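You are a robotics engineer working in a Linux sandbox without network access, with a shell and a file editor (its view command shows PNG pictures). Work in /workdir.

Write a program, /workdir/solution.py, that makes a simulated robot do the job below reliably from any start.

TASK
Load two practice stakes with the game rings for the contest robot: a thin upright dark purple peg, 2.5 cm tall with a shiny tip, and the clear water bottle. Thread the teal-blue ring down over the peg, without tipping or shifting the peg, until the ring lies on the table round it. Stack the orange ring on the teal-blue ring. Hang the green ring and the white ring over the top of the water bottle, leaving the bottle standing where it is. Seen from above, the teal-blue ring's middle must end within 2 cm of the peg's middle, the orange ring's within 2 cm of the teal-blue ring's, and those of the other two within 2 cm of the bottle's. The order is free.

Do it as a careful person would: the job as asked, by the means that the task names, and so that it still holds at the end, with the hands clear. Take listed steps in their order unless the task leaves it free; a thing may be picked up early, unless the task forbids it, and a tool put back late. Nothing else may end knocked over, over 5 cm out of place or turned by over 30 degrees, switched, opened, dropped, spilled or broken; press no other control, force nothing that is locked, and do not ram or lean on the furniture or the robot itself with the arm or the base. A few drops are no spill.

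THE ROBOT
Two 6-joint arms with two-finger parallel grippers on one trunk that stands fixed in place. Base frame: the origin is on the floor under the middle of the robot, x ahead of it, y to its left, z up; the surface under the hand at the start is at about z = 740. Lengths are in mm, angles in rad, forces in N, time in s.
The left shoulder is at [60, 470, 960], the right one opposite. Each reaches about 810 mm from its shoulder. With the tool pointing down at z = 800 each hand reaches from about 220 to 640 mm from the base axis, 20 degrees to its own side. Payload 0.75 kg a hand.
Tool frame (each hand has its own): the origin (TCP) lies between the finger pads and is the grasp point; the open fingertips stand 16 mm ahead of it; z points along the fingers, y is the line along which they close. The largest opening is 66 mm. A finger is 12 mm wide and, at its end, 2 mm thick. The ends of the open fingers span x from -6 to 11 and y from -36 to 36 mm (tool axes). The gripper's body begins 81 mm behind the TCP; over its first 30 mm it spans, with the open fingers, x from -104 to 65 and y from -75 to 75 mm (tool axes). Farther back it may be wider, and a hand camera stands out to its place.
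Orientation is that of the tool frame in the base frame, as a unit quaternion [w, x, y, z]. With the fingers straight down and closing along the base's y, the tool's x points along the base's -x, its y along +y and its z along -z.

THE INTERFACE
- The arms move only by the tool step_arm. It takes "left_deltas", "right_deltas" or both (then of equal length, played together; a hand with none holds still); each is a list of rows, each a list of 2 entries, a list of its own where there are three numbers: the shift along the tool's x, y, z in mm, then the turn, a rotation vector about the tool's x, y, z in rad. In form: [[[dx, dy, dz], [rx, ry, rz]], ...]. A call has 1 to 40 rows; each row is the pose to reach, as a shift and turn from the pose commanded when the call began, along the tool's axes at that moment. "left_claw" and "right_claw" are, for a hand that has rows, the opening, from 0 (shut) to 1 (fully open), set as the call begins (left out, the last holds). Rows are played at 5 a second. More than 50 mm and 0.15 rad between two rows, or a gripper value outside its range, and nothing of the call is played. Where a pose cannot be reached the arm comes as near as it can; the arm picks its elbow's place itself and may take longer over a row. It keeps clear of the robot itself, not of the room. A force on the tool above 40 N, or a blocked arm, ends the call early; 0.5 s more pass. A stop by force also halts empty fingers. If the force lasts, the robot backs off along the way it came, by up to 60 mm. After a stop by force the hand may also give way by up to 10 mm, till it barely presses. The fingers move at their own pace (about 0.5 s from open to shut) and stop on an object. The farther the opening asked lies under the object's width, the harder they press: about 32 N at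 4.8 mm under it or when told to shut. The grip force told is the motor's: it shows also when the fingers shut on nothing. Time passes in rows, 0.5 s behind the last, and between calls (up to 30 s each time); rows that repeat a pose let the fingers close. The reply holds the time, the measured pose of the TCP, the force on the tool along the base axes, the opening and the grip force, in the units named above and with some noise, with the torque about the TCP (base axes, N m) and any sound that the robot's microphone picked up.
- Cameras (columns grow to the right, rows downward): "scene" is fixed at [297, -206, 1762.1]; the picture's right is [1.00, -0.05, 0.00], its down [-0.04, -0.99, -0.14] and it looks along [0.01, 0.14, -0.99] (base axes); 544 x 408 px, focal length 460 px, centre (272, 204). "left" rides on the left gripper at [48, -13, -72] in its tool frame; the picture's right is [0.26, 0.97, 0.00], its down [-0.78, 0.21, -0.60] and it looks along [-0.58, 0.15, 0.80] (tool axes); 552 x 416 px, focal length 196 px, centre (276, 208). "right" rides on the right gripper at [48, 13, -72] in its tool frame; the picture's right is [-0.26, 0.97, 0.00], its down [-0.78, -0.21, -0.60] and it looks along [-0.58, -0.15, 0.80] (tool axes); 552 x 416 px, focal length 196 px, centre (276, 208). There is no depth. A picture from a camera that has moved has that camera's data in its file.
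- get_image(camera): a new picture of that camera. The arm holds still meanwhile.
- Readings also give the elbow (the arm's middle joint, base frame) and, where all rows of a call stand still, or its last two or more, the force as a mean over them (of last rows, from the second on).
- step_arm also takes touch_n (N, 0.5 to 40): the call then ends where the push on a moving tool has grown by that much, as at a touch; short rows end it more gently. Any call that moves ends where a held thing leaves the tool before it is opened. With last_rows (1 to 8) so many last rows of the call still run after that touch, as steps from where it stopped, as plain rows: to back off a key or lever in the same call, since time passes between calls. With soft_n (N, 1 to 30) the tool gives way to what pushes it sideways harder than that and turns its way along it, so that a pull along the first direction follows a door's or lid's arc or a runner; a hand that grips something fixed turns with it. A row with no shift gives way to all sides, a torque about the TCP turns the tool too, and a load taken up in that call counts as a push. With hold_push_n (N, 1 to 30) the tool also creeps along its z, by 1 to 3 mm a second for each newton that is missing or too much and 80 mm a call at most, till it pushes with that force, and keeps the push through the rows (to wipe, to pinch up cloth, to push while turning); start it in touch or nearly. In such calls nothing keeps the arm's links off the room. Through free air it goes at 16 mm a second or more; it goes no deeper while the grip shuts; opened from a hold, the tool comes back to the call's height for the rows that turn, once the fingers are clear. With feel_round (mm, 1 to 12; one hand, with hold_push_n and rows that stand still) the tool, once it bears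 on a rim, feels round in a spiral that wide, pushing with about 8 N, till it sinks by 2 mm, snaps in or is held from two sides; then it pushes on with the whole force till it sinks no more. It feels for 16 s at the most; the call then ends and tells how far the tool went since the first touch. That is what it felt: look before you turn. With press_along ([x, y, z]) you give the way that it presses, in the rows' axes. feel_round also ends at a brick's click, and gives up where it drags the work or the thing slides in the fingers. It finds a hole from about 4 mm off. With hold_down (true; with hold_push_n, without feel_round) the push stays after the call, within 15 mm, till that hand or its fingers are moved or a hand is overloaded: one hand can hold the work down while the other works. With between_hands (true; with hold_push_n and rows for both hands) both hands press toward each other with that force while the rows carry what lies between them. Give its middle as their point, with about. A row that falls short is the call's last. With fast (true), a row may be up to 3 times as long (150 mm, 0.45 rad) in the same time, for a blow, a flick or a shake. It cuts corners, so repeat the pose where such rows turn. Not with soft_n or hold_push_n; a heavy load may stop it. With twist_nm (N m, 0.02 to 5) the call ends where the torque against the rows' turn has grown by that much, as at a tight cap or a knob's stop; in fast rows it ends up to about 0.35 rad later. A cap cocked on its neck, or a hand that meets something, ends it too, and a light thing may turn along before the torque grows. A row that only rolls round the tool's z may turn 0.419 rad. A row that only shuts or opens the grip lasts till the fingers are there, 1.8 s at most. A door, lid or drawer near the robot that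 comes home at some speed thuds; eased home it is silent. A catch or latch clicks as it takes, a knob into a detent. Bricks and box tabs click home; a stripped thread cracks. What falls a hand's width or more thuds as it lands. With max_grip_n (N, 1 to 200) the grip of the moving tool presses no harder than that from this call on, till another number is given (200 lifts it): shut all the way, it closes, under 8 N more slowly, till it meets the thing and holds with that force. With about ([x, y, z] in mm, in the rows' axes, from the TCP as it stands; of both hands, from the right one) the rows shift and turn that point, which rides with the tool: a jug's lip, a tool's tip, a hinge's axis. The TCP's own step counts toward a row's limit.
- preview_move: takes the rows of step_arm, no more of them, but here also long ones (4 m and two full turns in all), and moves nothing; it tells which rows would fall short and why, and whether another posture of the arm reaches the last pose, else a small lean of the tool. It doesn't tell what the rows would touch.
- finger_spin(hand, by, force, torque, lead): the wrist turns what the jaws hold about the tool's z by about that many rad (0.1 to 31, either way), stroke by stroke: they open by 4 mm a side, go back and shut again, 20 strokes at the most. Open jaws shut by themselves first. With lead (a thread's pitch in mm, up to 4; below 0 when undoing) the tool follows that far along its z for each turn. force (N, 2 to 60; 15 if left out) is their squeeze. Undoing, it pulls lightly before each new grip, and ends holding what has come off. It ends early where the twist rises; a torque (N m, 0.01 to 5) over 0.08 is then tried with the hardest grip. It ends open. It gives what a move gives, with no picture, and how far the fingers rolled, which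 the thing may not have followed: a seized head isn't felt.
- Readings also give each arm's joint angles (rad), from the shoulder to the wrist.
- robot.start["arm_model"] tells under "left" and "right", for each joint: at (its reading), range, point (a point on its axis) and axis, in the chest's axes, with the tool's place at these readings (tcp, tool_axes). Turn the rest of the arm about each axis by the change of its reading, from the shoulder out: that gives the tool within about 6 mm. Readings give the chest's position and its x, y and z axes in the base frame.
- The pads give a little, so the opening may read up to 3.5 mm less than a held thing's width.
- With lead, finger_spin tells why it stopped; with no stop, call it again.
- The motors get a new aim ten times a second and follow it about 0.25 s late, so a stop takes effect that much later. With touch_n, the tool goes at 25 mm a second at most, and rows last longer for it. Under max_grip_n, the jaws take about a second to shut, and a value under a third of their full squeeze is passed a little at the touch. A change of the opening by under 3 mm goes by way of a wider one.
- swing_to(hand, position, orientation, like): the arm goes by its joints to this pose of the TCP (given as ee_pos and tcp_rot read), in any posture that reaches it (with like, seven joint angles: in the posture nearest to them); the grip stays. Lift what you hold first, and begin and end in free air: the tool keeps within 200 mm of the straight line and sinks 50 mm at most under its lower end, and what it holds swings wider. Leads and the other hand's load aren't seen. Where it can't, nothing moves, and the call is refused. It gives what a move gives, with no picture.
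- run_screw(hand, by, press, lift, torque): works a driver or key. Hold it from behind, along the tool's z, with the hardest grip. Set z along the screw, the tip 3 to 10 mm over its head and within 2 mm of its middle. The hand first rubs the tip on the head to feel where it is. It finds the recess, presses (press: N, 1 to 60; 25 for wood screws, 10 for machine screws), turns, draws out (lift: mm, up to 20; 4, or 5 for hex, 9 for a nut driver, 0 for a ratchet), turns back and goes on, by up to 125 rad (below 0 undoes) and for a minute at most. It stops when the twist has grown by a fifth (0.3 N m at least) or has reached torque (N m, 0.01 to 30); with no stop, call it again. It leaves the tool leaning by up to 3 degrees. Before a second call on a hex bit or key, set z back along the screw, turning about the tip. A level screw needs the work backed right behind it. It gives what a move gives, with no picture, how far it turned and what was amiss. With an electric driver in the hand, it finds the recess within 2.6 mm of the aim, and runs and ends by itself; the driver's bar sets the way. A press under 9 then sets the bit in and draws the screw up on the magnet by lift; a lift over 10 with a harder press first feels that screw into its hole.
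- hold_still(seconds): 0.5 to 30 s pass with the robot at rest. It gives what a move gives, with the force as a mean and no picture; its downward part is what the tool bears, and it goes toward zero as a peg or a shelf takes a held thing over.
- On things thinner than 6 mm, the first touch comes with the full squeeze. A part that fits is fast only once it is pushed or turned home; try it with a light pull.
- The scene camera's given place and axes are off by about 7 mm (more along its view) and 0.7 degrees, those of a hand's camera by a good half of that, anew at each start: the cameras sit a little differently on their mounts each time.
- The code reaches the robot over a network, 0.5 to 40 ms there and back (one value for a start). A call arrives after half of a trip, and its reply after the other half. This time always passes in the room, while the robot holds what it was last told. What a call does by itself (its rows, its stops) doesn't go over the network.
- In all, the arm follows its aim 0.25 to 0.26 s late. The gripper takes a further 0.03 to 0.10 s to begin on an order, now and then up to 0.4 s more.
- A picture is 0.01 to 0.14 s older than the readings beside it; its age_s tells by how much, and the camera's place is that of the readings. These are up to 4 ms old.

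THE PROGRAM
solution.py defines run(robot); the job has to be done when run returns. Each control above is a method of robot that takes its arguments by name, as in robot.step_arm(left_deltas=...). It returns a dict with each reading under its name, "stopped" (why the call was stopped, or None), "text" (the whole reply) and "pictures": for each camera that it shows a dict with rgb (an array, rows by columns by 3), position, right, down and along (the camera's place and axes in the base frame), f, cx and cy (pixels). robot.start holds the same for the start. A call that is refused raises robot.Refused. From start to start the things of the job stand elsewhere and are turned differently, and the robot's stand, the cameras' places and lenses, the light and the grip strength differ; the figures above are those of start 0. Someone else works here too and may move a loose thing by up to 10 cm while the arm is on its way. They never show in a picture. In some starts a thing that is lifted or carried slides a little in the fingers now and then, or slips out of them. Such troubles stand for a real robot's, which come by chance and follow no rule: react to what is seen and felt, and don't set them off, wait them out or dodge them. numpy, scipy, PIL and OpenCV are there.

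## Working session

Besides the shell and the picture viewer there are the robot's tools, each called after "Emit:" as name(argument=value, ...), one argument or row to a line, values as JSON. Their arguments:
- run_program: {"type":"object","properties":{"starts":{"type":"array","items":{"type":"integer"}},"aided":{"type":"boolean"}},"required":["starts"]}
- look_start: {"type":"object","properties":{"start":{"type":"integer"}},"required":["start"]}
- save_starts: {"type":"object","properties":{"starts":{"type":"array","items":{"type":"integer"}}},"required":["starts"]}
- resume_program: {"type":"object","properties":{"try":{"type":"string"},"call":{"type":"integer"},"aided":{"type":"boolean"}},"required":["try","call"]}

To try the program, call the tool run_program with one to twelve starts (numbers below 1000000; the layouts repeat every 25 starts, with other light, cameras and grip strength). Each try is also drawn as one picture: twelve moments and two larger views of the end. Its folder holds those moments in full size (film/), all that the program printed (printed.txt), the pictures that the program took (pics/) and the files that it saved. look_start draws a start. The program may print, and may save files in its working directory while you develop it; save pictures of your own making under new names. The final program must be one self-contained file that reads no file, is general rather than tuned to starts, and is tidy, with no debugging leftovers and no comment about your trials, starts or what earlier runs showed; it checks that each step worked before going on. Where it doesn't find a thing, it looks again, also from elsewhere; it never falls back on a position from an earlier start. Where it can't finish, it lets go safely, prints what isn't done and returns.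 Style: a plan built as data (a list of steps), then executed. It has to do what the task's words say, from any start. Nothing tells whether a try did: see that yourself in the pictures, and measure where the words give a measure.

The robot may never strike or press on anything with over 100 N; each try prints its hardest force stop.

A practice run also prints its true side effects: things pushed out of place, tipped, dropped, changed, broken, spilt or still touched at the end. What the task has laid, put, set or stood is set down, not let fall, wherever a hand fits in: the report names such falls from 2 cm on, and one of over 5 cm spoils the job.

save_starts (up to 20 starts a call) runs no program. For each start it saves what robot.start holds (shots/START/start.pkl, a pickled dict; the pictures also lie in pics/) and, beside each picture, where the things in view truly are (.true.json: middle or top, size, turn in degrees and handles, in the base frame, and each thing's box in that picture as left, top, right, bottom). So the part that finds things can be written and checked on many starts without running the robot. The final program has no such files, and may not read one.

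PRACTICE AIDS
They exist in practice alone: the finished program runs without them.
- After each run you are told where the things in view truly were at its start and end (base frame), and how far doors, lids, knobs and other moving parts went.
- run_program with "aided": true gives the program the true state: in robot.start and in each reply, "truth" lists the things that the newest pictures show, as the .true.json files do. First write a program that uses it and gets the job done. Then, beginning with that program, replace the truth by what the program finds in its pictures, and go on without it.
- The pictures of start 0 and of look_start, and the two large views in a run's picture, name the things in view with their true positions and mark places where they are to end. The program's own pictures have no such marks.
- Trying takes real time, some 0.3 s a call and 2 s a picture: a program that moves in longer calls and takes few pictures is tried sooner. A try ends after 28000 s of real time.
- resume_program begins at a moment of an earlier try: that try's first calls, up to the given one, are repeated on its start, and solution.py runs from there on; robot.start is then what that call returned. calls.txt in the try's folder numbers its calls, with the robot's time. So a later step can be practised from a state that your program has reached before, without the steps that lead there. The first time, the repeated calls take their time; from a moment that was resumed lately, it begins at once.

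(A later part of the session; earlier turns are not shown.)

Emit:
run_program(
  starts=[7,11],
  aided=true,
)

```text
start 7: the program ran to its end; ended at 225 s after 76 calls; force stops 0; side effects: none; picture: runs/006_start7/film.png
truly, at the start (base frame, mm): game ring middle [487.0, 309.0, 753.0], turned -95.0 degrees; side table top [560.0, 20.0, 740.0], turned -90.0 degrees; game ring middle [252.0, 218.0, 753.0], turned 102.0 degrees; game ring middle [420.0, -311.0, 753.0], turned 53.0 degrees; water bottle middle [507.0, -102.0, 846.0], turned -27.0 degrees; game ring middle [287.0, -101.0, 753.0], turned 18.0 degrees; stepped spacer stack middle [373.0, 68.0, 752.0], turned -90.0 degrees; lid middle [507.0, -102.0, 950.0], turned -27.0 degrees; build log middle [400.0, 480.0, 746.0], turned -90.0 degrees
truly, at the end (base frame, mm): game ring middle [487.0, 309.0, 753.0], turned -95.0 degrees; side table top [560.0, 20.0, 740.0], turned -90.0 degrees; game ring middle [252.0, 218.0, 753.0], turned 102.0 degrees; game ring middle [420.0, -311.0, 753.0], turned 53.0 degrees; water bottle middle [507.0, -102.0, 846.0], turned -27.0 degrees; game ring middle [287.0, -101.0, 753.0], turned 18.0 degrees; outlet tester middle [296.0, -491.0, 753.0], turned -60.0 degrees; sponge middle [407.0, -470.0, 756.0]; build log middle [400.0, 480.0, 746.0], turned -90.0 degrees; lift stick middle [426.0, -713.0, 797.0], turned to -0.0 degrees (shut -24.0, open 24.0); vice jaw middle [190.0, 750.0, 810.0], slid to 0.0 (shut 0.0, open 80.0)
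truly, parts that move: lift stick turns from -24 (shut) to 24 (open) degrees: -0 at the start, -0 to -0 on the way, -0 at the end; surface cleaner trigger turns from 0 (shut) to 20 (open) degrees: -0 at the start, -0 to -0 on the way, -0 at the end; vice jaw slides from 0 (shut) to 80 (open) mm: 0 at the start, 0 to 0 on the way, 0 at the end; drive stick turns from -24 (shut) to 24 (open) degrees: 0 at the start, 0 to 0 on the way, 0 at the end; conveyor button slides from 0 (shut) to 2 (open) mm: -0 at the start, -0 to -0 on the way, -0 at the end; claw button slides from 0 (shut) to 2 (open) mm: -0 at the start, -0 to -0 on the way, -0 at the end
[0]  mount left 0.9 [ 47.8 -10.3 -71.5]
[0]  mount right 0.97 [ 47.9  11.2 -73.7]
[0]  route right 0 0 211.38 45.0
[1]  route left 0 0 41.93 38.93
[5]  route left 0 0 40.52 37.86
[8]  route left 0 0 42.66 39.77
[10]  route left 0 0 42.31 39.31
[12]  route left 0 0 57.47 45.0
[14]  route left 0 0 46.25 43.25
[18]  route left 0 0 43.06 41.64
[21]  route left 0 0 44.3 41.3
[24]  route left 0 0 161.15 45.0
[26]  route left 0 0 150.36 45.0
[28]  route left 0 70 44.32 41.32
[30]  route left 0 0 32.63 29.63
[33]  route left 0 0 62.5 45.0
[35]  route left 0 0 41.96 38.96
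[37]  route left 0 0 37.44 34.44
[39]  route left 0 0 58.51 45.0
[41]  route right 0 0 65.51 45.0
[45]  route right 0 0 63.93 45.0
[47]  route right 0 0 125.77 45.0
[50]  route right 0 0 43.9 40.9
[52]  route right 0 0 44.13 41.13
[54]  route right 0 0 117.37 45.0
[56]  route right 0 0 116.21 45.0
[58]  route right 0 0 108.17 45.0
[61]  route right 0 0 111.13 45.0
[64]  route right 0 0 72.0 45.0
[66]  route right 0 0 61.36 45.0
[68]  route right 0 0 136.24 45.0
[71]  route right 0 0 43.95 40.95
[73]  route right 0 0 43.81 40.81
[75]  route right 0 0 219.13 45.0

start 11: the program ran to its end; ended at 258 s after 81 calls; force stops 0; side effects: none; picture: runs/006_start11/film.png
truly, at the start (base frame, mm): game ring middle [431.0, 287.0, 753.0], turned -89.0 degrees; side table top [560.0, 70.0, 740.0], turned -90.0 degrees; game ring middle [272.0, 286.0, 753.0], turned 34.0 degrees; game ring middle [330.0, -221.0, 753.0], turned 100.0 degrees; water bottle middle [529.0, -75.0, 846.0], turned 81.0 degrees; game ring middle [258.0, 29.0, 753.0], turned -172.0 degrees; stepped spacer stack middle [459.0, 118.0, 752.0], turned -90.0 degrees; lid middle [529.0, -75.0, 950.0], turned 81.0 degrees
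truly, at the end (base frame, mm): game ring middle [431.0, 287.0, 753.0], turned -89.0 degrees; side table top [560.0, 70.0, 740.0], turned -90.0 degrees; game ring middle [272.0, 286.0, 753.0], turned 34.0 degrees; game ring middle [330.0, -221.0, 753.0], turned 100.0 degrees; water bottle middle [529.0, -75.0, 846.0], turned 81.0 degrees; game ring middle [258.0, 29.0, 753.0], turned -172.0 degrees; stepped spacer stack middle [459.0, 118.0, 752.0], turned -90.0 degrees; outlet tester middle [296.0, -441.0, 753.0], turned -60.0 degrees; build log middle [400.0, 530.0, 746.0], turned -90.0 degrees; lift stick middle [426.0, -663.0, 797.0], turned to -0.0 degrees (shut -24.0, open 24.0); sponge middle [450.0, -358.0, 756.0]
truly, parts that move: lift stick turns from -24 (shut) to 24 (open) degrees: -0 at the start, -0 to -0 on the way, -0 at the end; drive stick turns from -24 (shut) to 24 (open) degrees: 0 at the start, 0 to 0 on the way, 0 at the end; desk lamp switch slides from 0 (shut) to 2 (open) mm: -0 at the start, -0 to -0 on the way, -0 at the end; surface cleaner trigger turns from 0 (shut) to 20 (open) degrees: -0 at the start, -0 to -0 on the way, -0 at the end
[0]  mount left 0.88 [ 52.6 -13.8 -76.2]
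[0]  mount right 0.99 [ 51.9  13.6 -74.3]
[0]  route right 0 0 216.16 45.0
[1]  route left 0 0 41.93 38.93
[5]  route left 0 0 40.94 37.94
[8]  route left 0 0 42.5 39.5
[10]  route left 0 0 42.77 39.77
[12]  route left 0 0 43.71 40.71
[14]  route left 0 0 65.29 45.0
[16]  route left 0 0 114.85 45.0
[18]  route left 0 0 53.32 45.0
[22]  route left 0 0 44.64 41.64
[25]  route left 0 0 43.98 40.98
[28]  route left 0 0 132.98 45.0
[30]  route left 0 0 166.53 45.0
[32]  route left 0 0 176.73 45.0
[34]  route left 0 0 178.31 45.0
[36]  route left 0 0 44.32 41.32
[38]  route left 0 0 44.5 41.5
[40]  route right 0 0 160.25 45.0
[42]  route right 0 0 45.03 42.03
[46]  route right 0 0 43.46 40.46
[50]  route right 0 0 149.12 45.0
[54]  route right 0 0 147.97 45.0
[58]  route right 0 0 167.85 45.0
[60]  route right 0 0 41.63 38.63
[62]  route right 0 0 41.93 38.93
[64]  route right 0 0 153.72 45.0
[66]  route right 0 0 42.71 39.71
[68]  route right 0 0 41.74 40.03
[70]  route right 0 0 44.11 41.11
[72]  route right 0 0 110.75 45.0
[75]  route right 0 0 169.48 45.0
[79]  route right 0 0 176.63 45.0
```

```bash
cd /workdir/dev; ls -la . ../runs; cat build.sh; cat p0_head.py; cat p1_vision.py
```

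```text
.:
total 12700
drwxr-xr-x 2 agent agent    4096 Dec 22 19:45 .
drwxr-xr-x 7 agent agent    4096 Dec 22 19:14 ..
-rwxr-xr-x 1 agent agent     244 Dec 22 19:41 build.sh
-rw-r--r-- 1 agent agent    1595 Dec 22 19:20 colours.py
-rw-r--r-- 1 agent agent     244 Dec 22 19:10 common.py
-rw-r--r-- 1 agent agent    1233 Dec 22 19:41 dbg.py
-rw-r--r-- 1 agent agent    2296 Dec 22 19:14 explore1.py
-rw-r--r-- 1 agent agent    3619 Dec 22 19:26 fingerfit.py
-rw-r--r-- 1 agent agent 2564670 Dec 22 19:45 h.png
-rw-r--r-- 1 agent agent 1101722 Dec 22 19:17 h2.png
-rw-r--r-- 1 agent agent    1069 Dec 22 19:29 kin.py
-rw-r--r-- 1 agent agent   41196 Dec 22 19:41 lib.py
-rw-r--r-- 1 agent agent 3097221 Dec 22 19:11 m0.png
-rw-r--r-- 1 agent agent 3019733 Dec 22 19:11 m1.png
-rw-r--r-- 1 agent agent 3059685 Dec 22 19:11 m2.png
-rw-r--r-- 1 agent agent    2096 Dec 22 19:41 p0_head.py
-rw-r--r-- 1 agent agent   15485 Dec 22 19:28 p1_vision.py
-rw-r--r-- 1 agent agent   11950 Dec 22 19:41 p2_arm.py
-rw-r--r-- 1 agent agent    5412 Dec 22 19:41 p3_room.py
-rw-r--r-- 1 agent agent    5020 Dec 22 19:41 p4_job.py
-rw-r--r-- 1 agent agent     711 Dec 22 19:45 sheet.py
-rw-r--r-- 1 agent agent    1033 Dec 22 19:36 t_band.py
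-rw-r--r-- 1 agent agent    2117 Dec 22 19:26 t_dims.py
-rw-r--r-- 1 agent agent     876 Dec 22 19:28 t_peg.py
-rw-r--r-- 1 agent agent    1529 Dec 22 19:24 t_rings.py

../runs:
total 36
drwxr-xr-x 9 agent agent 4096 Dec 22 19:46 .
drwxr-xr-x 7 agent agent 4096 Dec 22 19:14 ..
drwxr-xr-x 4 agent agent 4096 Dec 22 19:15 003_start4
drwxr-xr-x 4 agent agent 4096 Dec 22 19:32 004_start2
drwxr-xr-x 4 agent agent 4096 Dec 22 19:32 004_start20
drwxr-xr-x 4 agent agent 4096 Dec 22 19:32 004_start7
drwxr-xr-x 4 agent agent 4096 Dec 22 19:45 005_start7
drwxr-xr-x 4 agent agent 4096 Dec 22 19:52 006_start11
drwxr-xr-x 4 agent agent 4096 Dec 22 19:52 006_start7
#!/bin/bash
# build.sh [final]: dev build keeps the #DBG lines and records all calls
cd /workdir/dev
cat p[0-9]_*.py dbg.py > lib.py
if [ "$1" = final ]; then cat p[0-9]_*.py | grep -v '#DBG' > ../solution.py; else cp lib.py ../solution.py; fi
"""Load the two practice stakes (a peg and a water bottle) with the four game rings.

A ring is pinched across its tube, one finger in its hole, with the hand leaning outward so
that the inner finger leaves the hole free for the stake. The arm's own readings are only
rough, so every close approach is steered by the hand camera, which is first located against
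the fingertips that it sees. Lengths are in mm and angles in rad.
"""

from collections import namedtuple

import cv2
import numpy as np
from scipy.spatial.distance import cdist
from scipy.spatial.transform import Rotation

UP = np.array([0.0, 0.0, 1.0])

TABLE = 740.0
WORK_AREA = np.array([[170.0, -560.0], [740.0, 560.0]])
RING_RADIUS = 38.1  # of the tube's middle line
TUBE_RADIUS = 12.7
PEG_RADIUS, PEG_HEIGHT = 6.0, 25.0
BOTTLE_RADIUS, BOTTLE_HEIGHT = 32.0, 216.0
LID_RADIUS, LID_HEIGHT = 16.0, 15.0
FINGERTIP = 16.0  # ahead of the TCP
FULL_GAP = 66.0
GAMMA = 1.6

# Hue in degrees, its tolerance, and the channel weights that set the colour off from grey.
COLOURS = {
    "teal": (200.0, 10.0, (-1.0, 0.3, 0.7)),
    "orange": (21.0, 10.0, (1.0, -0.4, -0.6)),
    "green": (147.0, 14.0, (-0.7, 1.0, -0.3)),
    "lid": (47.0, 11.0, (0.5, 0.5, -1.0)),
}
RINGS = ("teal", "orange", "green", "white")


def unit(v):
    return v / np.linalg.norm(v, axis=-1, keepdims=True)


def turn(rotvec):
    return Rotation.from_rotvec(rotvec).as_matrix()


def turn_between(a, b):
    """The least rotation that takes the direction a to the direction b."""
    axis = np.cross(a, b)
    sine = np.linalg.norm(axis)
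    return turn(axis * np.arctan2(sine, a @ b) / max(sine, 1e-12))


def ramp(value, low, high):
    return np.clip((value - low) / (high - low), 0.0, 1.0)


def circle(count, normal=UP):
    """Unit vectors evenly spread round a normal."""
    angles = np.arange(count) * 2 * np.pi / count
    flat = np.column_stack([np.cos(angles), np.sin(angles), np.zeros(count)])
    return flat @ turn_between(UP, normal).T


def apart(a, b):
    """Distance as seen from above."""
    return np.linalg.norm((a - b)[..., :2], axis=-1)


# ------------------------------------------------------------------------------ seeing

Ring = namedtuple("Ring", "centre normal")
Fit = namedtuple("Fit", "value share count spread")


def sample(image, pixels):
    """Values of an image at sub-pixel places, zero outside it."""
    grid = np.clip(pixels, -9.0, 9e3).astype(np.float32).reshape(len(pixels), -1, 2)
    values = cv2.remap(image, grid, None, cv2.INTER_LINEAR)
    return values.reshape(pixels.shape[:-1] + image.shape[2:])


class View:
    """A picture, balanced so that the table is a neutral 1, and the place of its camera."""

    def __init__(self, picture, origin=None, axes=None):
        raw = picture["rgb"].astype(np.float32)
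        top, bottom = raw.max(2), raw.min(2)
        table = (top > 0.62 * np.percentile(top, 90)) & (bottom > 0.67 * top) & (top < 250)
        raw /= np.median(raw[table], 0) if table.any() else 170.0
        self.rgb = cv2.GaussianBlur(raw, (0, 0), 0.7)
        self.light = cv2.GaussianBlur(raw ** GAMMA, (0, 0), 0.7)
        self.hue, self.saturation, self.value = cv2.split(cv2.cvtColor(self.rgb, cv2.COLOR_RGB2HSV))
        self.origin = np.array(picture["position"] if origin is None else origin, float)
        self.axes = np.array([picture[k] for k in ("right", "down", "along")] if axes is None else axes)
        self.focal = picture["f"]
        self.middle = np.array([picture["cx"], picture["cy"]]) - 0.5
        self.clear = np.ones_like(self.value)

    def project(self, points, origin=None, axes=None):
        origin = self.origin if origin is None else origin
        local = (points - origin) @ (self.axes if axes is None else axes).T
        return self.middle + self.focal * local[..., :2] / np.maximum(local[..., 2:], 1.0)

    def rays(self, pixels):
        flat = (np.asarray(pixels, float) - self.middle) / self.focal
        return unit(np.concatenate([flat, np.ones_like(flat[..., :1])], -1) @ self.axes)

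    def on_level(self, pixel, height):
        """Where the ray of a pixel comes down to a height."""
        ray = self.rays(pixel)
        return self.origin + ray * (height - self.origin[2]) / min(ray[2], -1e-3)

    def pixels_per_mm(self, point):
        return self.focal / max((point - self.origin) @ self.axes[2], 1.0)

    def hide(self, points, margin=2):
        """Mark the convex hull of some points as blocking the sight."""
        hull = cv2.convexHull(np.round(np.clip(self.project(points), -9e3, 9e3)).astype(np.int32))
        cv2.fillConvexPoly(self.clear, hull, 0.0)
        cv2.polylines(self.clear, [hull], True, 0.0, 2 * margin)

    def likeness(self, name):
        """From 0 to 1 for each pixel: has it the colour of this thing?"""
        if name == "white":
            return ramp(self.value, 0.6, 0.8) * ramp(self.saturation, 0.32, 0.24)
        hue, tolerance, _ = COLOURS[name]
        return (ramp(np.abs(self.hue - hue), 1.3 * tolerance, 0.8 * tolerance)
                * ramp(self.saturation, 0.25, 0.42) * ramp(self.value, 0.12, 0.22))

    def tint(self, name):
        """An image that steps down at the edge of this thing."""
        return self.light @ np.array(COLOURS[name][2], np.float32)


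def find_edges(image, pixels, normals, reach, least):
    """Offsets along the normals of the steepest fall (in a colour image: the steepest change)."""
    steps = np.arange(-reach - 1.0, reach + 1.1, 0.5)
    profile = sample(image, pixels[:, None] + steps[:, None] * normals[:, None])
    fall = profile[:, :-2] - profile[:, 2:]
    if fall.ndim == 3:
        fall = np.linalg.norm(fall, axis=2)
    steps = steps[1:-1]
    rows = np.arange(len(pixels))
    best = (fall * (1 - 0.4 * (steps / reach) ** 2))[:, 1:-1].argmax(1) + 1
    before, peak, after = (fall[rows, best + k] for k in (-1, 0, 1))
    shift = np.clip(0.5 * (before - after) / np.minimum(before - 2 * peak + after, -1e-9), -1, 1)
    return steps[best] + 0.5 * shift, peak > least


def fit_outline(view, image, outline, slack, reaches, least, own=None):
    """Fit the parameters of an outline to the edges in an image.

    outline(x) gives pixels, outward normals and which of them the shape itself leaves in sight;
    slack tells how far each parameter may be from zero; own marks pixels of the shape's colour.
    """
    slack = np.asarray(slack, float)
    x = np.zeros(len(slack))
    for reach in reaches:
        pixels, normals, usable = outline(x)
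        for side in (-2.0, 0.0, 2.0):
            usable = usable & (sample(view.clear, pixels + side * normals) > 0.9)
        offsets, found = find_edges(image, pixels, normals, reach, least)
        edges = pixels + offsets[:, None] * normals
        found &= usable & (sample(view.clear, edges + normals) > 0.9)
        if own is not None:
            found &= sample(own, edges - 2.0 * normals) > 0.4

        def misses(trial):
            return ((edges - outline(trial)[0]) * normals).sum(1)

        nudges = np.diag(slack * 1e-3)
        slope = np.column_stack([(offsets - misses(x + d)) / d.sum() for d in nudges])
        step = np.zeros_like(x)
        for scale in np.geomspace(reach, max(0.2 * reach, 0.5), 5):
            weights = found / (1 + ((offsets - slope @ step) / scale) ** 2) ** 2
            knowledge = slope.T @ (weights[:, None] * slope) + np.diag(slack ** -2)
            step = np.linalg.solve(knowledge, slope.T @ (weights * offsets) - x / slack ** 2)
        x = x + step
    count = int((found & (np.abs(misses(x)) < 0.5 * reaches[-1])).sum())
    return Fit(x, count / max(usable.sum(), 1), count, np.sqrt(np.diag(np.linalg.inv(knowledge))))


def finger_edges(gap):
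    """Points on the fingertips' outline in tool axes, and the way that it runs at each."""
    edges = [((12.8, 13.0, -9.0), (7.5, 2.6, FINGERTIP), np.linspace(0.0, 0.9, 14)),
             ((7.5, 0.0, FINGERTIP), (-2.0, 0.0, FINGERTIP), np.linspace(0.25, 0.75, 6)),
             ((-2.0, 0.0, FINGERTIP), (-16.3, 3.9, -24.0), np.linspace(0.08, 1.0, 14))]
    points, ways = [], []
    for side in (-1, 1):
        for begin, end, shares in edges:
            begin, end = ((np.array(p) + [0, gap / 2, 0]) * [1, side, 1] for p in (begin, end))
            points.append(begin + shares[:, None] * (end - begin))
            ways.append(np.tile(unit(begin - end) * side, (len(shares), 1)))
    return np.vstack(points), np.vstack(ways)


def finger_corners(gap, side):
    """Corners in tool axes of a hull that covers one finger as the hand camera sees it."""
    corners = np.array([(7.5, 0, 16), (7.5, 2.7, 16), (-2, 0, 16), (-26, 6, -50), (20, 27, -42),
                        (25, 30, -25), (-26, 45, -50)], float)
    return (corners + [0, gap / 2, 0]) * [1, side, 1]


def find_mount(view, gap):
    """Fit the place of a hand camera to the fingertips; the view is given in tool axes."""
    points, ways = finger_edges(gap)

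    def outline_from(origin, axes):
        pixels = view.project(points, origin, axes)
        along = unit(view.project(points + 0.1 * ways, origin, axes) - pixels)
        return pixels, along[..., ::-1] * [1, -1]

    steps = np.arange(-8.0, 8.1, 2.0)
    shifts = np.stack(np.meshgrid(steps, steps, np.arange(-18.0, 18.1, 2.0)), -1).reshape(-1, 3)
    origins = view.origin + shifts @ view.axes
    pixels, normals = outline_from(origins[:, None], view.axes)
    capped = np.minimum(view.value, 0.7)
    contrast = (sample(capped, pixels + 3 * normals) - sample(capped, pixels - 3 * normals)).mean(1)
    rough = origins[contrast.argmax()]

    def place(x):
        return rough + x[:3], view.axes @ turn(x[3:])

    def outline(x):
        return *outline_from(*place(x)), np.ones(len(points), bool)

    fit = fit_outline(view, -view.light.max(2), outline, [20] * 3 + [0.012] * 3, (6, 4, 3, 2), 0.04)
    return fit._replace(value=place(fit.value))


def ring_outline(view, ring, count=60):
    """The outer and the inner outline of a torus."""
    spokes = circle(count, ring.normal)
    line = ring.centre + RING_RADIUS * spokes
    sight = line - view.origin
    radial, axial = (sight * spokes).sum(1), sight @ ring.normal
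    facing = np.arctan2(axial, radial)
    aside = np.arccos(np.clip(-TUBE_RADIUS / np.hypot(radial, axial), -1, 1))
    angles = np.concatenate([facing + aside, facing - aside])[:, None]
    outward = np.cos(angles) * np.tile(spokes, (2, 1)) + np.sin(angles) * ring.normal
    points = np.tile(line, (2, 1)) + TUBE_RADIUS * outward
    pixels = view.project(points)
    rays = unit(points + 1.5 * outward - view.origin)
    gaps = np.sqrt(np.maximum((sight ** 2).sum(1) - (rays @ sight.T) ** 2, 0)).min(1)
    normals = outward @ view.axes[:2].T
    return pixels, unit(normals), gaps > TUBE_RADIUS + 0.5


def fit_ring(view, name, guess, shift, tilt, reach):
    """Fit a ring near a guess; shift (three numbers) and tilt tell how far off that may be."""
    across = circle(4, guess.normal)[:2]

    def ring(x):
        return Ring(guess.centre + x[:3], unit(guess.normal + x[3:5] @ across))

    def outline(x):
        pixels, normals, usable = ring_outline(view, ring(x))
        return pixels + x[5] * normals, normals, usable  # x[5]: blur makes a ring look thinner

    if name == "white":
        image, least = view.light, 0.04
        own = ramp(view.value, 0.4, 0.55) * ramp(view.saturation, 0.4, 0.3)
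    else:
        image, least, own = view.tint(name), 0.015, view.likeness(name)
    scale = view.pixels_per_mm(guess.centre)
    reaches = np.geomspace(max(3.0, reach * scale), max(2.0, 1.5 * scale), 6)
    fit = fit_outline(view, image, outline, [*shift, tilt, tilt, 0.3], reaches, least, own)
    return fit._replace(value=ring(fit.value))


def ring_scores(view, name, centres, normals=UP):
    """How much the picture looks like a ring at each of many poses, from 0 to 1."""
    first = unit(np.cross(normals, [0.6, 0.8, 0.0]))[..., None, :]
    second = np.cross(np.asarray(normals)[..., None, :], first)
    flat = circle(20)
    spokes = flat[:, :1] * first + flat[:, 1:2] * second

    def at(image, radius):
        return sample(image, view.project(centres[:, None] + radius * spokes))

    like = view.likeness(name)
    if name == "white":
        blue = np.ascontiguousarray(view.rgb[..., 2])
        beside = np.minimum(at(blue, 55.0), at(blue, 64.0))
        evidence = at(like, RING_RADIUS) * ramp(at(blue, RING_RADIUS) - beside, 0.04, 0.2)
        evidence *= ramp(at(blue, RING_RADIUS) - at(blue, 12.0), 0.04, 0.2) * ramp(at(blue, RING_RADIUS), 0.9, 1.05)
    else:
        evidence = (at(like, RING_RADIUS - 5) + at(like, RING_RADIUS + 5)) / 2
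        evidence *= (1 - at(like, 66.0)) * (1 - 0.7 * at(like, 6.0))
    clear = at(view.clear, RING_RADIUS)
    return (evidence * clear).sum(1) / np.maximum(clear.sum(1), 0.7 * len(flat))


def find_ring(view, name, height, near=None, within=150.0, close_up=False):
    """Search a level for a ring that lies flat. A close-up also tells its height and tilt."""
    low, high = WORK_AREA if near is None else (near[:2] - within, near[:2] + within)
    xs, ys = np.arange(low[0], high[0], 6.0), np.arange(low[1], high[1], 6.0)
    centres = np.stack(np.meshgrid(xs, ys, [height]), -1).reshape(-1, 3)
    scores = ring_scores(view, name, centres)
    fits = []
    while len(fits) < 3 and scores.max() > 0.4:
        centre = centres[scores.argmax()]
        scores[apart(centres, centre) < 30] = 0
        shift, tilt = ((30, 30, 30), 0.2) if close_up else ((30, 30, 0.5), 0.02)
        fits.append(fit_ring(view, name, Ring(centre, UP), shift, tilt, 9.0))
        if fits[-1].share > 0.8:
            break
    fits = [fit for fit in fits if fit.share > 0.55 and fit.count >= 45]
    return max(fits, key=lambda fit: fit.count, default=None)


def blobs(mask):
    """Area and middle pixel of each connected patch."""
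    _, _, stats, middles = cv2.connectedComponentsWithStats(mask.astype(np.uint8))
    return zip(stats[1:, cv2.CC_STAT_AREA], middles[1:])


def in_play(point, near=None, within=np.inf):
    inside = np.all((WORK_AREA[0] < point[:2]) & (point[:2] < WORK_AREA[1]))
    return inside and (near is None or apart(point, near) < within)


def rims(centre, *radius_and_height):
    """Points on level circles round a vertical axis."""
    return np.vstack([centre + radius * circle(90) + height * UP for radius, height in radius_and_height])


def hull_of(view, points):
    return cv2.convexHull(view.project(points).astype(np.float32))


def lid_points(top):
    return rims(top, (LID_RADIUS - 1.2, 0.0), (LID_RADIUS, -1.2), (LID_RADIUS, -LID_HEIGHT))


def fit_lid(view, guess, shift, reach):
    """Fit the middle of the lid's top near a guess."""
    normals = circle(48)[:, :2]
    points = lid_points(guess)

    def outline(x):
        pixels = view.project(points + x)
        return pixels[(normals @ pixels.T).argmax(1)], normals, np.ones(len(normals), bool)

    scale = view.pixels_per_mm(guess)
    reaches = np.geomspace(max(3.0, reach * scale), max(2.0, 1.5 * scale), 5)
    fit = fit_outline(view, view.tint("lid"), outline, shift, reaches, 0.04, view.likeness("lid"))
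    return fit._replace(value=guess + fit.value)


def find_lid(view, height, near=None, within=150.0, close_up=False):
    """Search for the bottle's lid with its top at about this height."""
    fits = []
    for area, pixel in blobs(view.likeness("lid") * view.clear > 0.5):
        top = view.on_level(pixel, height - LID_HEIGHT / 2) + UP * LID_HEIGHT / 2
        if area >= 25 and in_play(top, near, within):
            if 0.4 < area / max(cv2.contourArea(hull_of(view, lid_points(top))), 1.0) < 1.7:
                fits.append(fit_lid(view, top, (30, 30, 15 if close_up else 0.5), 7.0))
    fits = [fit for fit in fits if fit.share > 0.7 and fit.count >= 22]
    return max(fits, key=lambda fit: fit.count, default=None)


def find_pegs(view, table, near=None, within=150.0):
    """Small dark patches that stand out alone, as (score, foot), the likeliest first."""
    found = []
    purple = (view.rgb[..., 0] + view.rgb[..., 2]) / 2 - view.rgb[..., 1]
    for limit in (0.6, 0.42, 0.28):
        for area, pixel in blobs((view.value < limit) & (view.clear > 0.5)):
            foot = view.on_level(pixel, table + 0.4 * PEG_HEIGHT) - 0.4 * PEG_HEIGHT * UP
            if area < 4 or not in_play(foot, near, within):
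                continue
            hull = hull_of(view, rims(foot, (PEG_RADIUS, 0), (PEG_RADIUS, 12), (4, PEG_HEIGHT - 3)))
            size = area / max(cv2.contourArea(hull), 1.0)
            if not 0.3 < size < 1.7:
                continue
            scale = view.pixels_per_mm(foot)
            ways = circle(24)[:, :2]
            edge = hull[(ways @ hull[:, 0].T).argmax(1), 0]
            body = pixel + 0.55 * (edge - pixel)
            around = np.vstack([edge + (1.5 + mm * scale) * ways for mm in (3, 8, 14)])
            around = around[sample(view.clear, around) > 0.9]
            if len(around) < 36:
                continue
            dark = np.percentile(sample(view.value, body), 35)
            dim, usual = np.percentile(sample(view.value, around), (6, 60))
            contrast = (dim - dark) / max(usual, 0.8)
            hue = np.percentile(sample(purple, body), 75)
            score = contrast * (0.6 + 0.4 * ramp(hue, 0.005, 0.03)) * (1 - 0.3 * abs(np.log(size)))
            found.append((score, foot))
    found.sort(key=lambda item: -item[0])
    return [item for k, item in enumerate(found)
            if all(apart(item[1], other[1]) > 15 for other in found[:k])]
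```

```bash
cd /workdir/dev; cat p2_arm.py; cat p3_room.py
```

```text
# ------------------------------------------------------------------------------ moving

Pose = namedtuple("Pose", "position axes")


class Trouble(Exception):
    """A part of the job did not work as meant."""


def about(axis, angles):
    """Rotations about a coordinate axis, one for each angle."""
    return turn(np.reshape(angles, (-1, 1)) * np.eye(3)[axis])


def eased(count):
    """Shares of a way that start and end gently."""
    time = np.arange(1, count + 1) / count
    return 0.3 * time + 0.7 * time ** 2 * (3 - 2 * time)


class Arm:
    """One arm: its geometry, its readings, its gripper and its camera.

    Joints are listed as turret, shoulder, elbow, forearm roll, wrist bend and hand roll.
    """

    def __init__(self, robot, name, readings):
        self.robot, self.name, self.readings = robot, name, readings
        self.side = 1 if name == "right" else -1  # the side of the tool's y that has the camera
        model = robot.start["arm_model"][name]
        points = np.array(model["point"])
        upper = points[3] - points[1]
        self.shoulder = points[1] + robot.start["chest position"]
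        self.upper = np.linalg.norm(upper)
        self.crank = np.arcsin(np.linalg.norm(upper[:2]) / self.upper) * np.sign(upper[0]) - model["at"][1]
        self.forearm = np.linalg.norm(points[5] - points[3])
        self.hand = np.linalg.norm(model["tcp"] - points[5])
        self.limits = np.delete(np.array(model["range"]), 2, 0)
        self.limits[4, 0] = 0.15  # never through the straight wrist
        self.slack = np.zeros(6)  # how far the command is ahead of each joint
        self.twist = np.eye(3)  # from the tool's axes as read to its true axes
        self.held = None  # the ring in the fingers, in tool axes
        picture = robot.start["pictures"][name]
        position, axes = self.pose
        self.given_mount = ((picture["position"] - position) @ axes,
                            np.array([picture[k] for k in ("right", "down", "along")]) @ axes)
        self.mount, self.mount_share = self.given_mount, 0.0
        self.calibrate(picture)

    @property
    def pose(self):
        w, x, y, z = self.readings[self.name + "_tcp_rot"]
        axes = Rotation.from_quat([x, y, z, w]).as_matrix()
        return Pose(np.array(self.readings[self.name + "_ee_pos"]), axes @ self.twist)

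    @property
    def gap(self):
        return self.readings[self.name + "_finger_gap"]

    @property
    def joints(self):
        return self.inverse(self.pose)[0][0]

    def forward(self, joints):
        """Tool poses and elbow places for rows of joint angles."""
        turret, shoulder, elbow, roll, bend, spin = np.atleast_2d(joints).T
        upper = about(2, turret) @ about(1, shoulder + self.crank)
        forearm = about(2, turret) @ about(1, shoulder + elbow)
        axes = forearm @ about(2, roll) @ about(1, bend) @ about(2, spin)
        elbows = self.shoulder + self.upper * upper[:, :, 2]
        positions = elbows + self.forearm * forearm[:, :, 2] + self.hand * axes[:, :, 2]
        return Pose(positions, axes @ self.twist), elbows

    def inverse(self, poses):
        """Joint angles for tool poses, and the angle left to the nearest limit (below 0: out of reach)."""
        axes = poses.axes.reshape(-1, 3, 3) @ self.twist.T
        wrists = poses.position.reshape(-1, 3) - self.hand * axes[:, :, 2] - self.shoulder
        turret = np.arctan2(wrists[:, 1], wrists[:, 0])
        stretch = np.linalg.norm(wrists, axis=1)
        slope = np.arccos(wrists[:, 2] / stretch)

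        def corner(near, far):
            return np.arccos(np.clip((near ** 2 + stretch ** 2 - far ** 2) / (2 * near * stretch), -1, 1))

        shoulder = slope - corner(self.upper, self.forearm) - self.crank
        forearm = slope + corner(self.forearm, self.upper)
        rest = np.swapaxes(about(2, turret) @ about(1, forearm), 1, 2) @ axes
        joints = np.column_stack([turret, shoulder, forearm - shoulder,
                                  np.arctan2(rest[:, 1, 2], rest[:, 0, 2]),
                                  np.arccos(np.clip(rest[:, 2, 2], -1, 1)),
                                  np.arctan2(rest[:, 2, 1], -rest[:, 2, 0])])
        room = np.minimum(joints - self.limits[:, 0], self.limits[:, 1] - joints).min(1)
        return joints, np.minimum(room, (self.upper + self.forearm - 4 - stretch) / 100)

    def line(self, begin, end, pace):
        """Joint rows along a straight line, or None where it leaves the arm's reach."""
        rotvec = Rotation.from_matrix(end.axes @ begin.axes.T).as_rotvec()
        way = end.position - begin.position
        rows = max(np.linalg.norm(way) / pace, np.linalg.norm(rotvec) / 0.07)
        shares = eased(int(rows) + 1)[:, None]
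        joints, room = self.inverse(Pose(begin.position + shares * way, turn(shares * rotvec) @ begin.axes))
        jump = np.abs(np.diff(joints, axis=0)).max(initial=0.0)
        return joints if room.min() > 0 and jump < 1.0 else None

    def swing(self, begin, end, pace):
        """Joint rows between two postures."""
        poses, _ = self.forward(begin + np.linspace(0, 1, 12)[:, None] * (end - begin))
        length = np.linalg.norm(np.diff(poses.position, axis=0), axis=1).sum()
        angle = Rotation.from_matrix(poses.axes[1:] @ np.swapaxes(poses.axes[:-1], 1, 2)).magnitude().sum()
        return begin + eased(int(max(length / pace, angle / 0.07)) + 1)[:, None] * (end - begin)

    def step(self, rows, **options):
        reply = self.robot.step_arm(**{self.name + "_deltas": rows}, **options)
        self.readings.update(reply)
        if reply["stopped"]:
            self.slack[:] = 0
            raise Trouble(f"the {self.name} hand was {reply['stopped']}")

    def follow(self, path):
        """Move along joint rows, leading each joint by the play that its friction causes."""
        while len(path):
            begin = before = self.joints
            slack = self.slack
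            base = Pose(*(part[0] for part in self.forward(begin + slack)[0]))
            last, rows = base, []
            while len(path) and len(rows) < 30:
                goal, path = path[0], path[1:]
                reach = apart(self.forward(goal)[0].position[0], self.shoulder)
                play = np.array([0.0025, 4e-5 * reach, 0.006, 0.003, 0.004, 0.004])
                slack = np.clip(slack + 12 * (goal - before), -play, play)
                before = goal
                aim = Pose(*(part[0] for part in self.forward(goal + slack)[0]))
                rows += self.rows_between(base, last, aim)
                last = aim
            self.step(rows[:38] + rows[-1:] * (0 if len(path) else 2))
            now = self.joints
            sliding = (np.abs(slack) > 0.99 * play) & ((now - begin) * np.sign(slack) > 0.003)
            self.slack = np.where(sliding, slack, np.clip(slack + before - now, -play, play))

    def rows_between(self, base, begin, end):
        """Rows from one aim to the next, as shifts and turns from a base pose in its read axes."""
        frame = base.axes @ self.twist.T
        way = end.position - begin.position
        rotvec = Rotation.from_matrix(end.axes @ begin.axes.T).as_rotvec()
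        count = int(max(np.linalg.norm(way) / 45, np.linalg.norm(rotvec) / 0.14)) + 1
        rows = []
        for share in np.arange(1, count + 1) / count:
            shift = (begin.position + share * way - base.position) @ frame
            turned = Rotation.from_matrix(turn(share * rotvec) @ begin.axes @ base.axes.T).as_rotvec()
            rows.append([shift.tolist(), (turned @ frame).tolist()])
        return rows

    def move(self, goal, pace=12.0, within=None):
        """Go straight to a pose; with a tolerance, correct until the readings are that close."""
        for _ in range(3):
            path = self.line(self.pose, goal, pace)
            if path is None:
                raise Trouble(f"the {self.name} hand cannot reach {np.round(goal.position)}")
            self.follow(path)
            trace(" move", self.name, goal.position, "err", self.pose.position - goal.position, self.readings[self.name + "_wrist_force"])  #DBG
            if within is None or np.linalg.norm(self.pose.position - goal.position) < within:
                return

    def set_gap(self, gap):
        self.step([[[0.0] * 3, [0.0] * 3]] * 4, **{self.name + "_claw": gap / FULL_GAP})

    def calibrate(self, picture):
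        """Locate the camera against the fingertips, and keep the best fit so far."""
        fit = find_mount(View(picture, *self.given_mount), self.gap)
        if fit.share > max(self.mount_share, 0.5):
            self.mount, self.mount_share = fit.value, fit.share
        trace(" mount", self.name, fit.share, fit.value[0])  #DBG

    def snap(self):
        return self.robot.get_image(camera=self.name)["pictures"][self.name]

    def view(self, picture):
        """The hand camera's picture with its place in the base frame and the fingers masked."""
        position, axes = self.pose
        view = View(picture, position + axes @ self.mount[0], self.mount[1] @ axes.T)
        for side in (-1, 1):
            view.hide(position + finger_corners(self.gap, side) @ axes.T)
        return view

    def level(self, ring):
        """Take a ring that lies flat as the true level; returns the ring as it is then seen."""
        position, axes = self.pose
        correction = turn_between(ring.normal, UP)
        self.twist = self.twist @ axes.T @ correction @ axes
        return Ring(position + correction @ (ring.centre - position), UP)

    def in_tool(self, ring):
        position, axes = self.pose
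        return Ring((ring.centre - position) @ axes, ring.normal @ axes)

    def in_base(self, ring):
        position, axes = self.pose
        return Ring(position + axes @ ring.centre, axes @ ring.normal)

    def make_grip(self, lean, tip):
        """Where a ring sits in tool axes when the hand leans away from its middle and tips sideways."""
        normal = np.array([np.sin(tip) * np.cos(lean), self.side * np.sin(lean), -np.cos(tip) * np.cos(lean)])
        depth = (TUBE_RADIUS - 1 - (TUBE_RADIUS + 2.6) * np.sin(lean) - 5 * abs(np.sin(tip))) / -normal[2]
        return Ring(np.array([2.7, 0, FINGERTIP - depth]) + RING_RADIUS * self.inward(normal), normal)

    def inward(self, normal):
        """In tool axes, the way from the fingers to the middle of a ring with this normal."""
        return unit(self.side * (np.array([0.0, 1.0, 0.0]) - normal[..., 1:2] * normal))

    def pose_for(self, grip, centre, heading):
        """The pose that has a gripped ring level at a place, its middle lying toward the heading."""
        inward = self.inward(grip.normal)
        axes = about(2, heading) @ np.array([inward, np.cross(grip.normal, inward), grip.normal])
        axes = axes if np.ndim(heading) else axes[0]
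        return Pose(centre - axes @ grip.centre, axes)

    def body(self, joints, carried=None):
        """Balls that cover the hand, its load and the forearm: middles for each posture, and radii."""
        balls = [(50, 13 * self.side, -80, 20), (-55, 0, -115, 28), (-88, 0, -112, 34),
                 (0, 0, -140, 38), (0, 0, -200, 45)]
        for side in (-1, 1):
            balls += [(2, 22 * side, 10, 6), (0, 28 * side, -12, 13), (0, 36 * side, -40, 23),
                      (0, 50 * side, -95, 30), (0, 17 * side, -95, 30)]
        if carried is not None:
            balls += [(*point, TUBE_RADIUS) for point in carried.centre + RING_RADIUS * circle(10, carried.normal)]
        balls = np.array(balls, float)
        (positions, axes), elbows = self.forward(joints)
        hand = positions[:, None] + balls[:, :3] @ np.swapaxes(axes, 1, 2)
        shares = np.linspace(0.2, 1.0, 5)[:, None]
        forearm = hand[:, 4:5] + shares * (elbows[:, None] - hand[:, 4:5])
        return np.concatenate([hand, forearm], 1), np.concatenate([balls[:, 3], [38, 38, 38, 45, 50]])


# ------------------------------------------------------------------------------ planning

# Boxes that the arms keep out of: their own base plate, the desk lamp's shade, and the tall
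# things along the back of the table.
KEEP_OUT = np.array([[[-300, -620, 785], [180, 620, 835]],
                     [[535, 395, 1030], [900, 900, 1500]],
                     [[680, -900, 740], [1200, 900, 1030]]], float)
HEADINGS = np.radians(np.arange(-180, 180, 10.0))
SAFE = 45.0  # clearance beyond which more brings no gain


def raised(pose, up=0.0, back=0.0):
    """A pose shifted upward and backward along its fingers."""
    return Pose(pose.position + up * UP - back * pose.axes[..., 2], pose.axes)


class Room:
    """What is known of the things on the table, and the clearance that they leave."""

    def __init__(self):
        self.places = {}  # a ring's middle, the peg's foot, the top of the bottle's lid
        self.doubts = {}
        self.clutter = None

    def note(self, name, place, doubt):
        """Keep a sighting if it is the surer one or shows that the thing has moved."""
        known = self.places.get(name)
        if known is None or doubt <= self.doubts[name] or apart(place, known) > 2 * doubt + self.doubts[name]:
            self.places[name], self.doubts[name] = place, doubt

    def forget(self, name):
        self.places.pop(name, None)

    def balls(self, ignore):
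        balls = [(0, 0, 0, 0)]
        for name, place in self.places.items():
            if name in ignore:
                continue
            if name == "bottle":
                balls += [(*(place - UP * depth), BOTTLE_RADIUS + 3) for depth in range(65, 200, 25)]
                balls += [(*(place - UP * 12), 21), (*(place - UP * 38), 26)]
            elif name == "peg":
                balls.append((*(place + UP * 12), 18))
            else:
                balls += [(*point, TUBE_RADIUS) for point in place + RING_RADIUS * circle(10)]
        return np.array(balls, float)

    def clearance(self, arm, joints, ignore=(), carried=None, table=True):
        """The least distance between the arm and anything known, for each posture."""
        middles, radii = arm.body(joints, carried)
        balls = self.balls(ignore)
        gaps = (cdist(middles.reshape(-1, 3), balls[:, :3]) - balls[:, 3]).min(1).reshape(middles.shape[:2])
        for low, high in KEEP_OUT:
            beyond = np.maximum(low - middles, middles - high)
            gaps = np.minimum(gaps, np.linalg.norm(np.maximum(beyond, 0), axis=2) + np.minimum(beyond.max(2), 0))
        if table:
            gaps = np.minimum(gaps, middles[..., 2] - TABLE - 25)
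        return (gaps - radii).min(1)

    def costs(self, arm, poses, ignore, carried=None):
        """How unfit each of some working poses is: out of reach, near a limit or near a thing."""
        joints, room = arm.inverse(poses)
        clearance = self.clearance(arm, joints, ignore, carried, table=False)
        cost = 12 * ramp(clearance, SAFE, 0) ** 2 + 4 * ramp(room, 0.3, 0) ** 2 + 0.4 * joints[:, 3] ** 2
        return cost + 100 * (room < 0.03) + 50 * (clearance < 3) + np.maximum(-clearance, 0) + 20 * np.maximum(-room, 0)

    def pick_costs(self, arm, grip, name):
        """Cost of taking a ring from each heading."""
        poses = arm.pose_for(grip, self.places[name], HEADINGS)
        stations = (poses, raised(poses, back=40), raised(poses, up=70, back=40))
        return np.max([self.costs(arm, station, [name]) for station in stations], 0)

    def place_costs(self, arm, grip, centre, above, ignore):
        """Cost of setting a ring down at a place from each heading, coming from some way above."""
        poses = arm.pose_for(grip, centre, HEADINGS)
        stations = (poses, raised(poses, up=above / 2), raised(poses, up=above))
        return np.max([self.costs(arm, station, ignore) for station in stations], 0)

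    def route(self, arm, goal, ignore=()):
        """Joint rows to a posture by the lowest clear way: up, across and down."""
        begin = arm.joints
        ends = [Pose(*(part[0] for part in arm.forward(joints)[0])) for joints in (begin, goal)]
        needed = min(SAFE, self.clearance(arm, np.array([begin, goal]), ignore, arm.held).min() - 3)
        best, best_clearance = None, -np.inf
        for height, pull in ((height, pull) for height in (0, 860, 920, 980, 1050, 1100) for pull in (0, 70, 140)):
            tops = []
            for position, axes in ends:
                inward = unit((arm.shoulder - position) * [1, 1, 0])
                tops.append(Pose(position + max(height - position[2], 0) * UP
                                 + inward * np.clip(apart(position, arm.shoulder) - 380, 0, pull), axes))
            up, down = arm.line(ends[0], tops[0], 20), arm.line(tops[1], ends[1], 20)
            if up is None or down is None:
                continue
            path = np.vstack([up, arm.swing(up[-1], arm.inverse(tops[1])[0][0], 20), down])
            clearance = self.clearance(arm, path, ignore, arm.held).min()
            if clearance > best_clearance + 1:
                best, best_clearance = path, clearance
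            if clearance >= needed:
                break
        trace(" route", arm.name, height, pull, best_clearance, needed)  #DBG
        if best_clearance < min(needed, 5):
            raise Trouble(f"the {arm.name} hand has no clear way")
        return best
```

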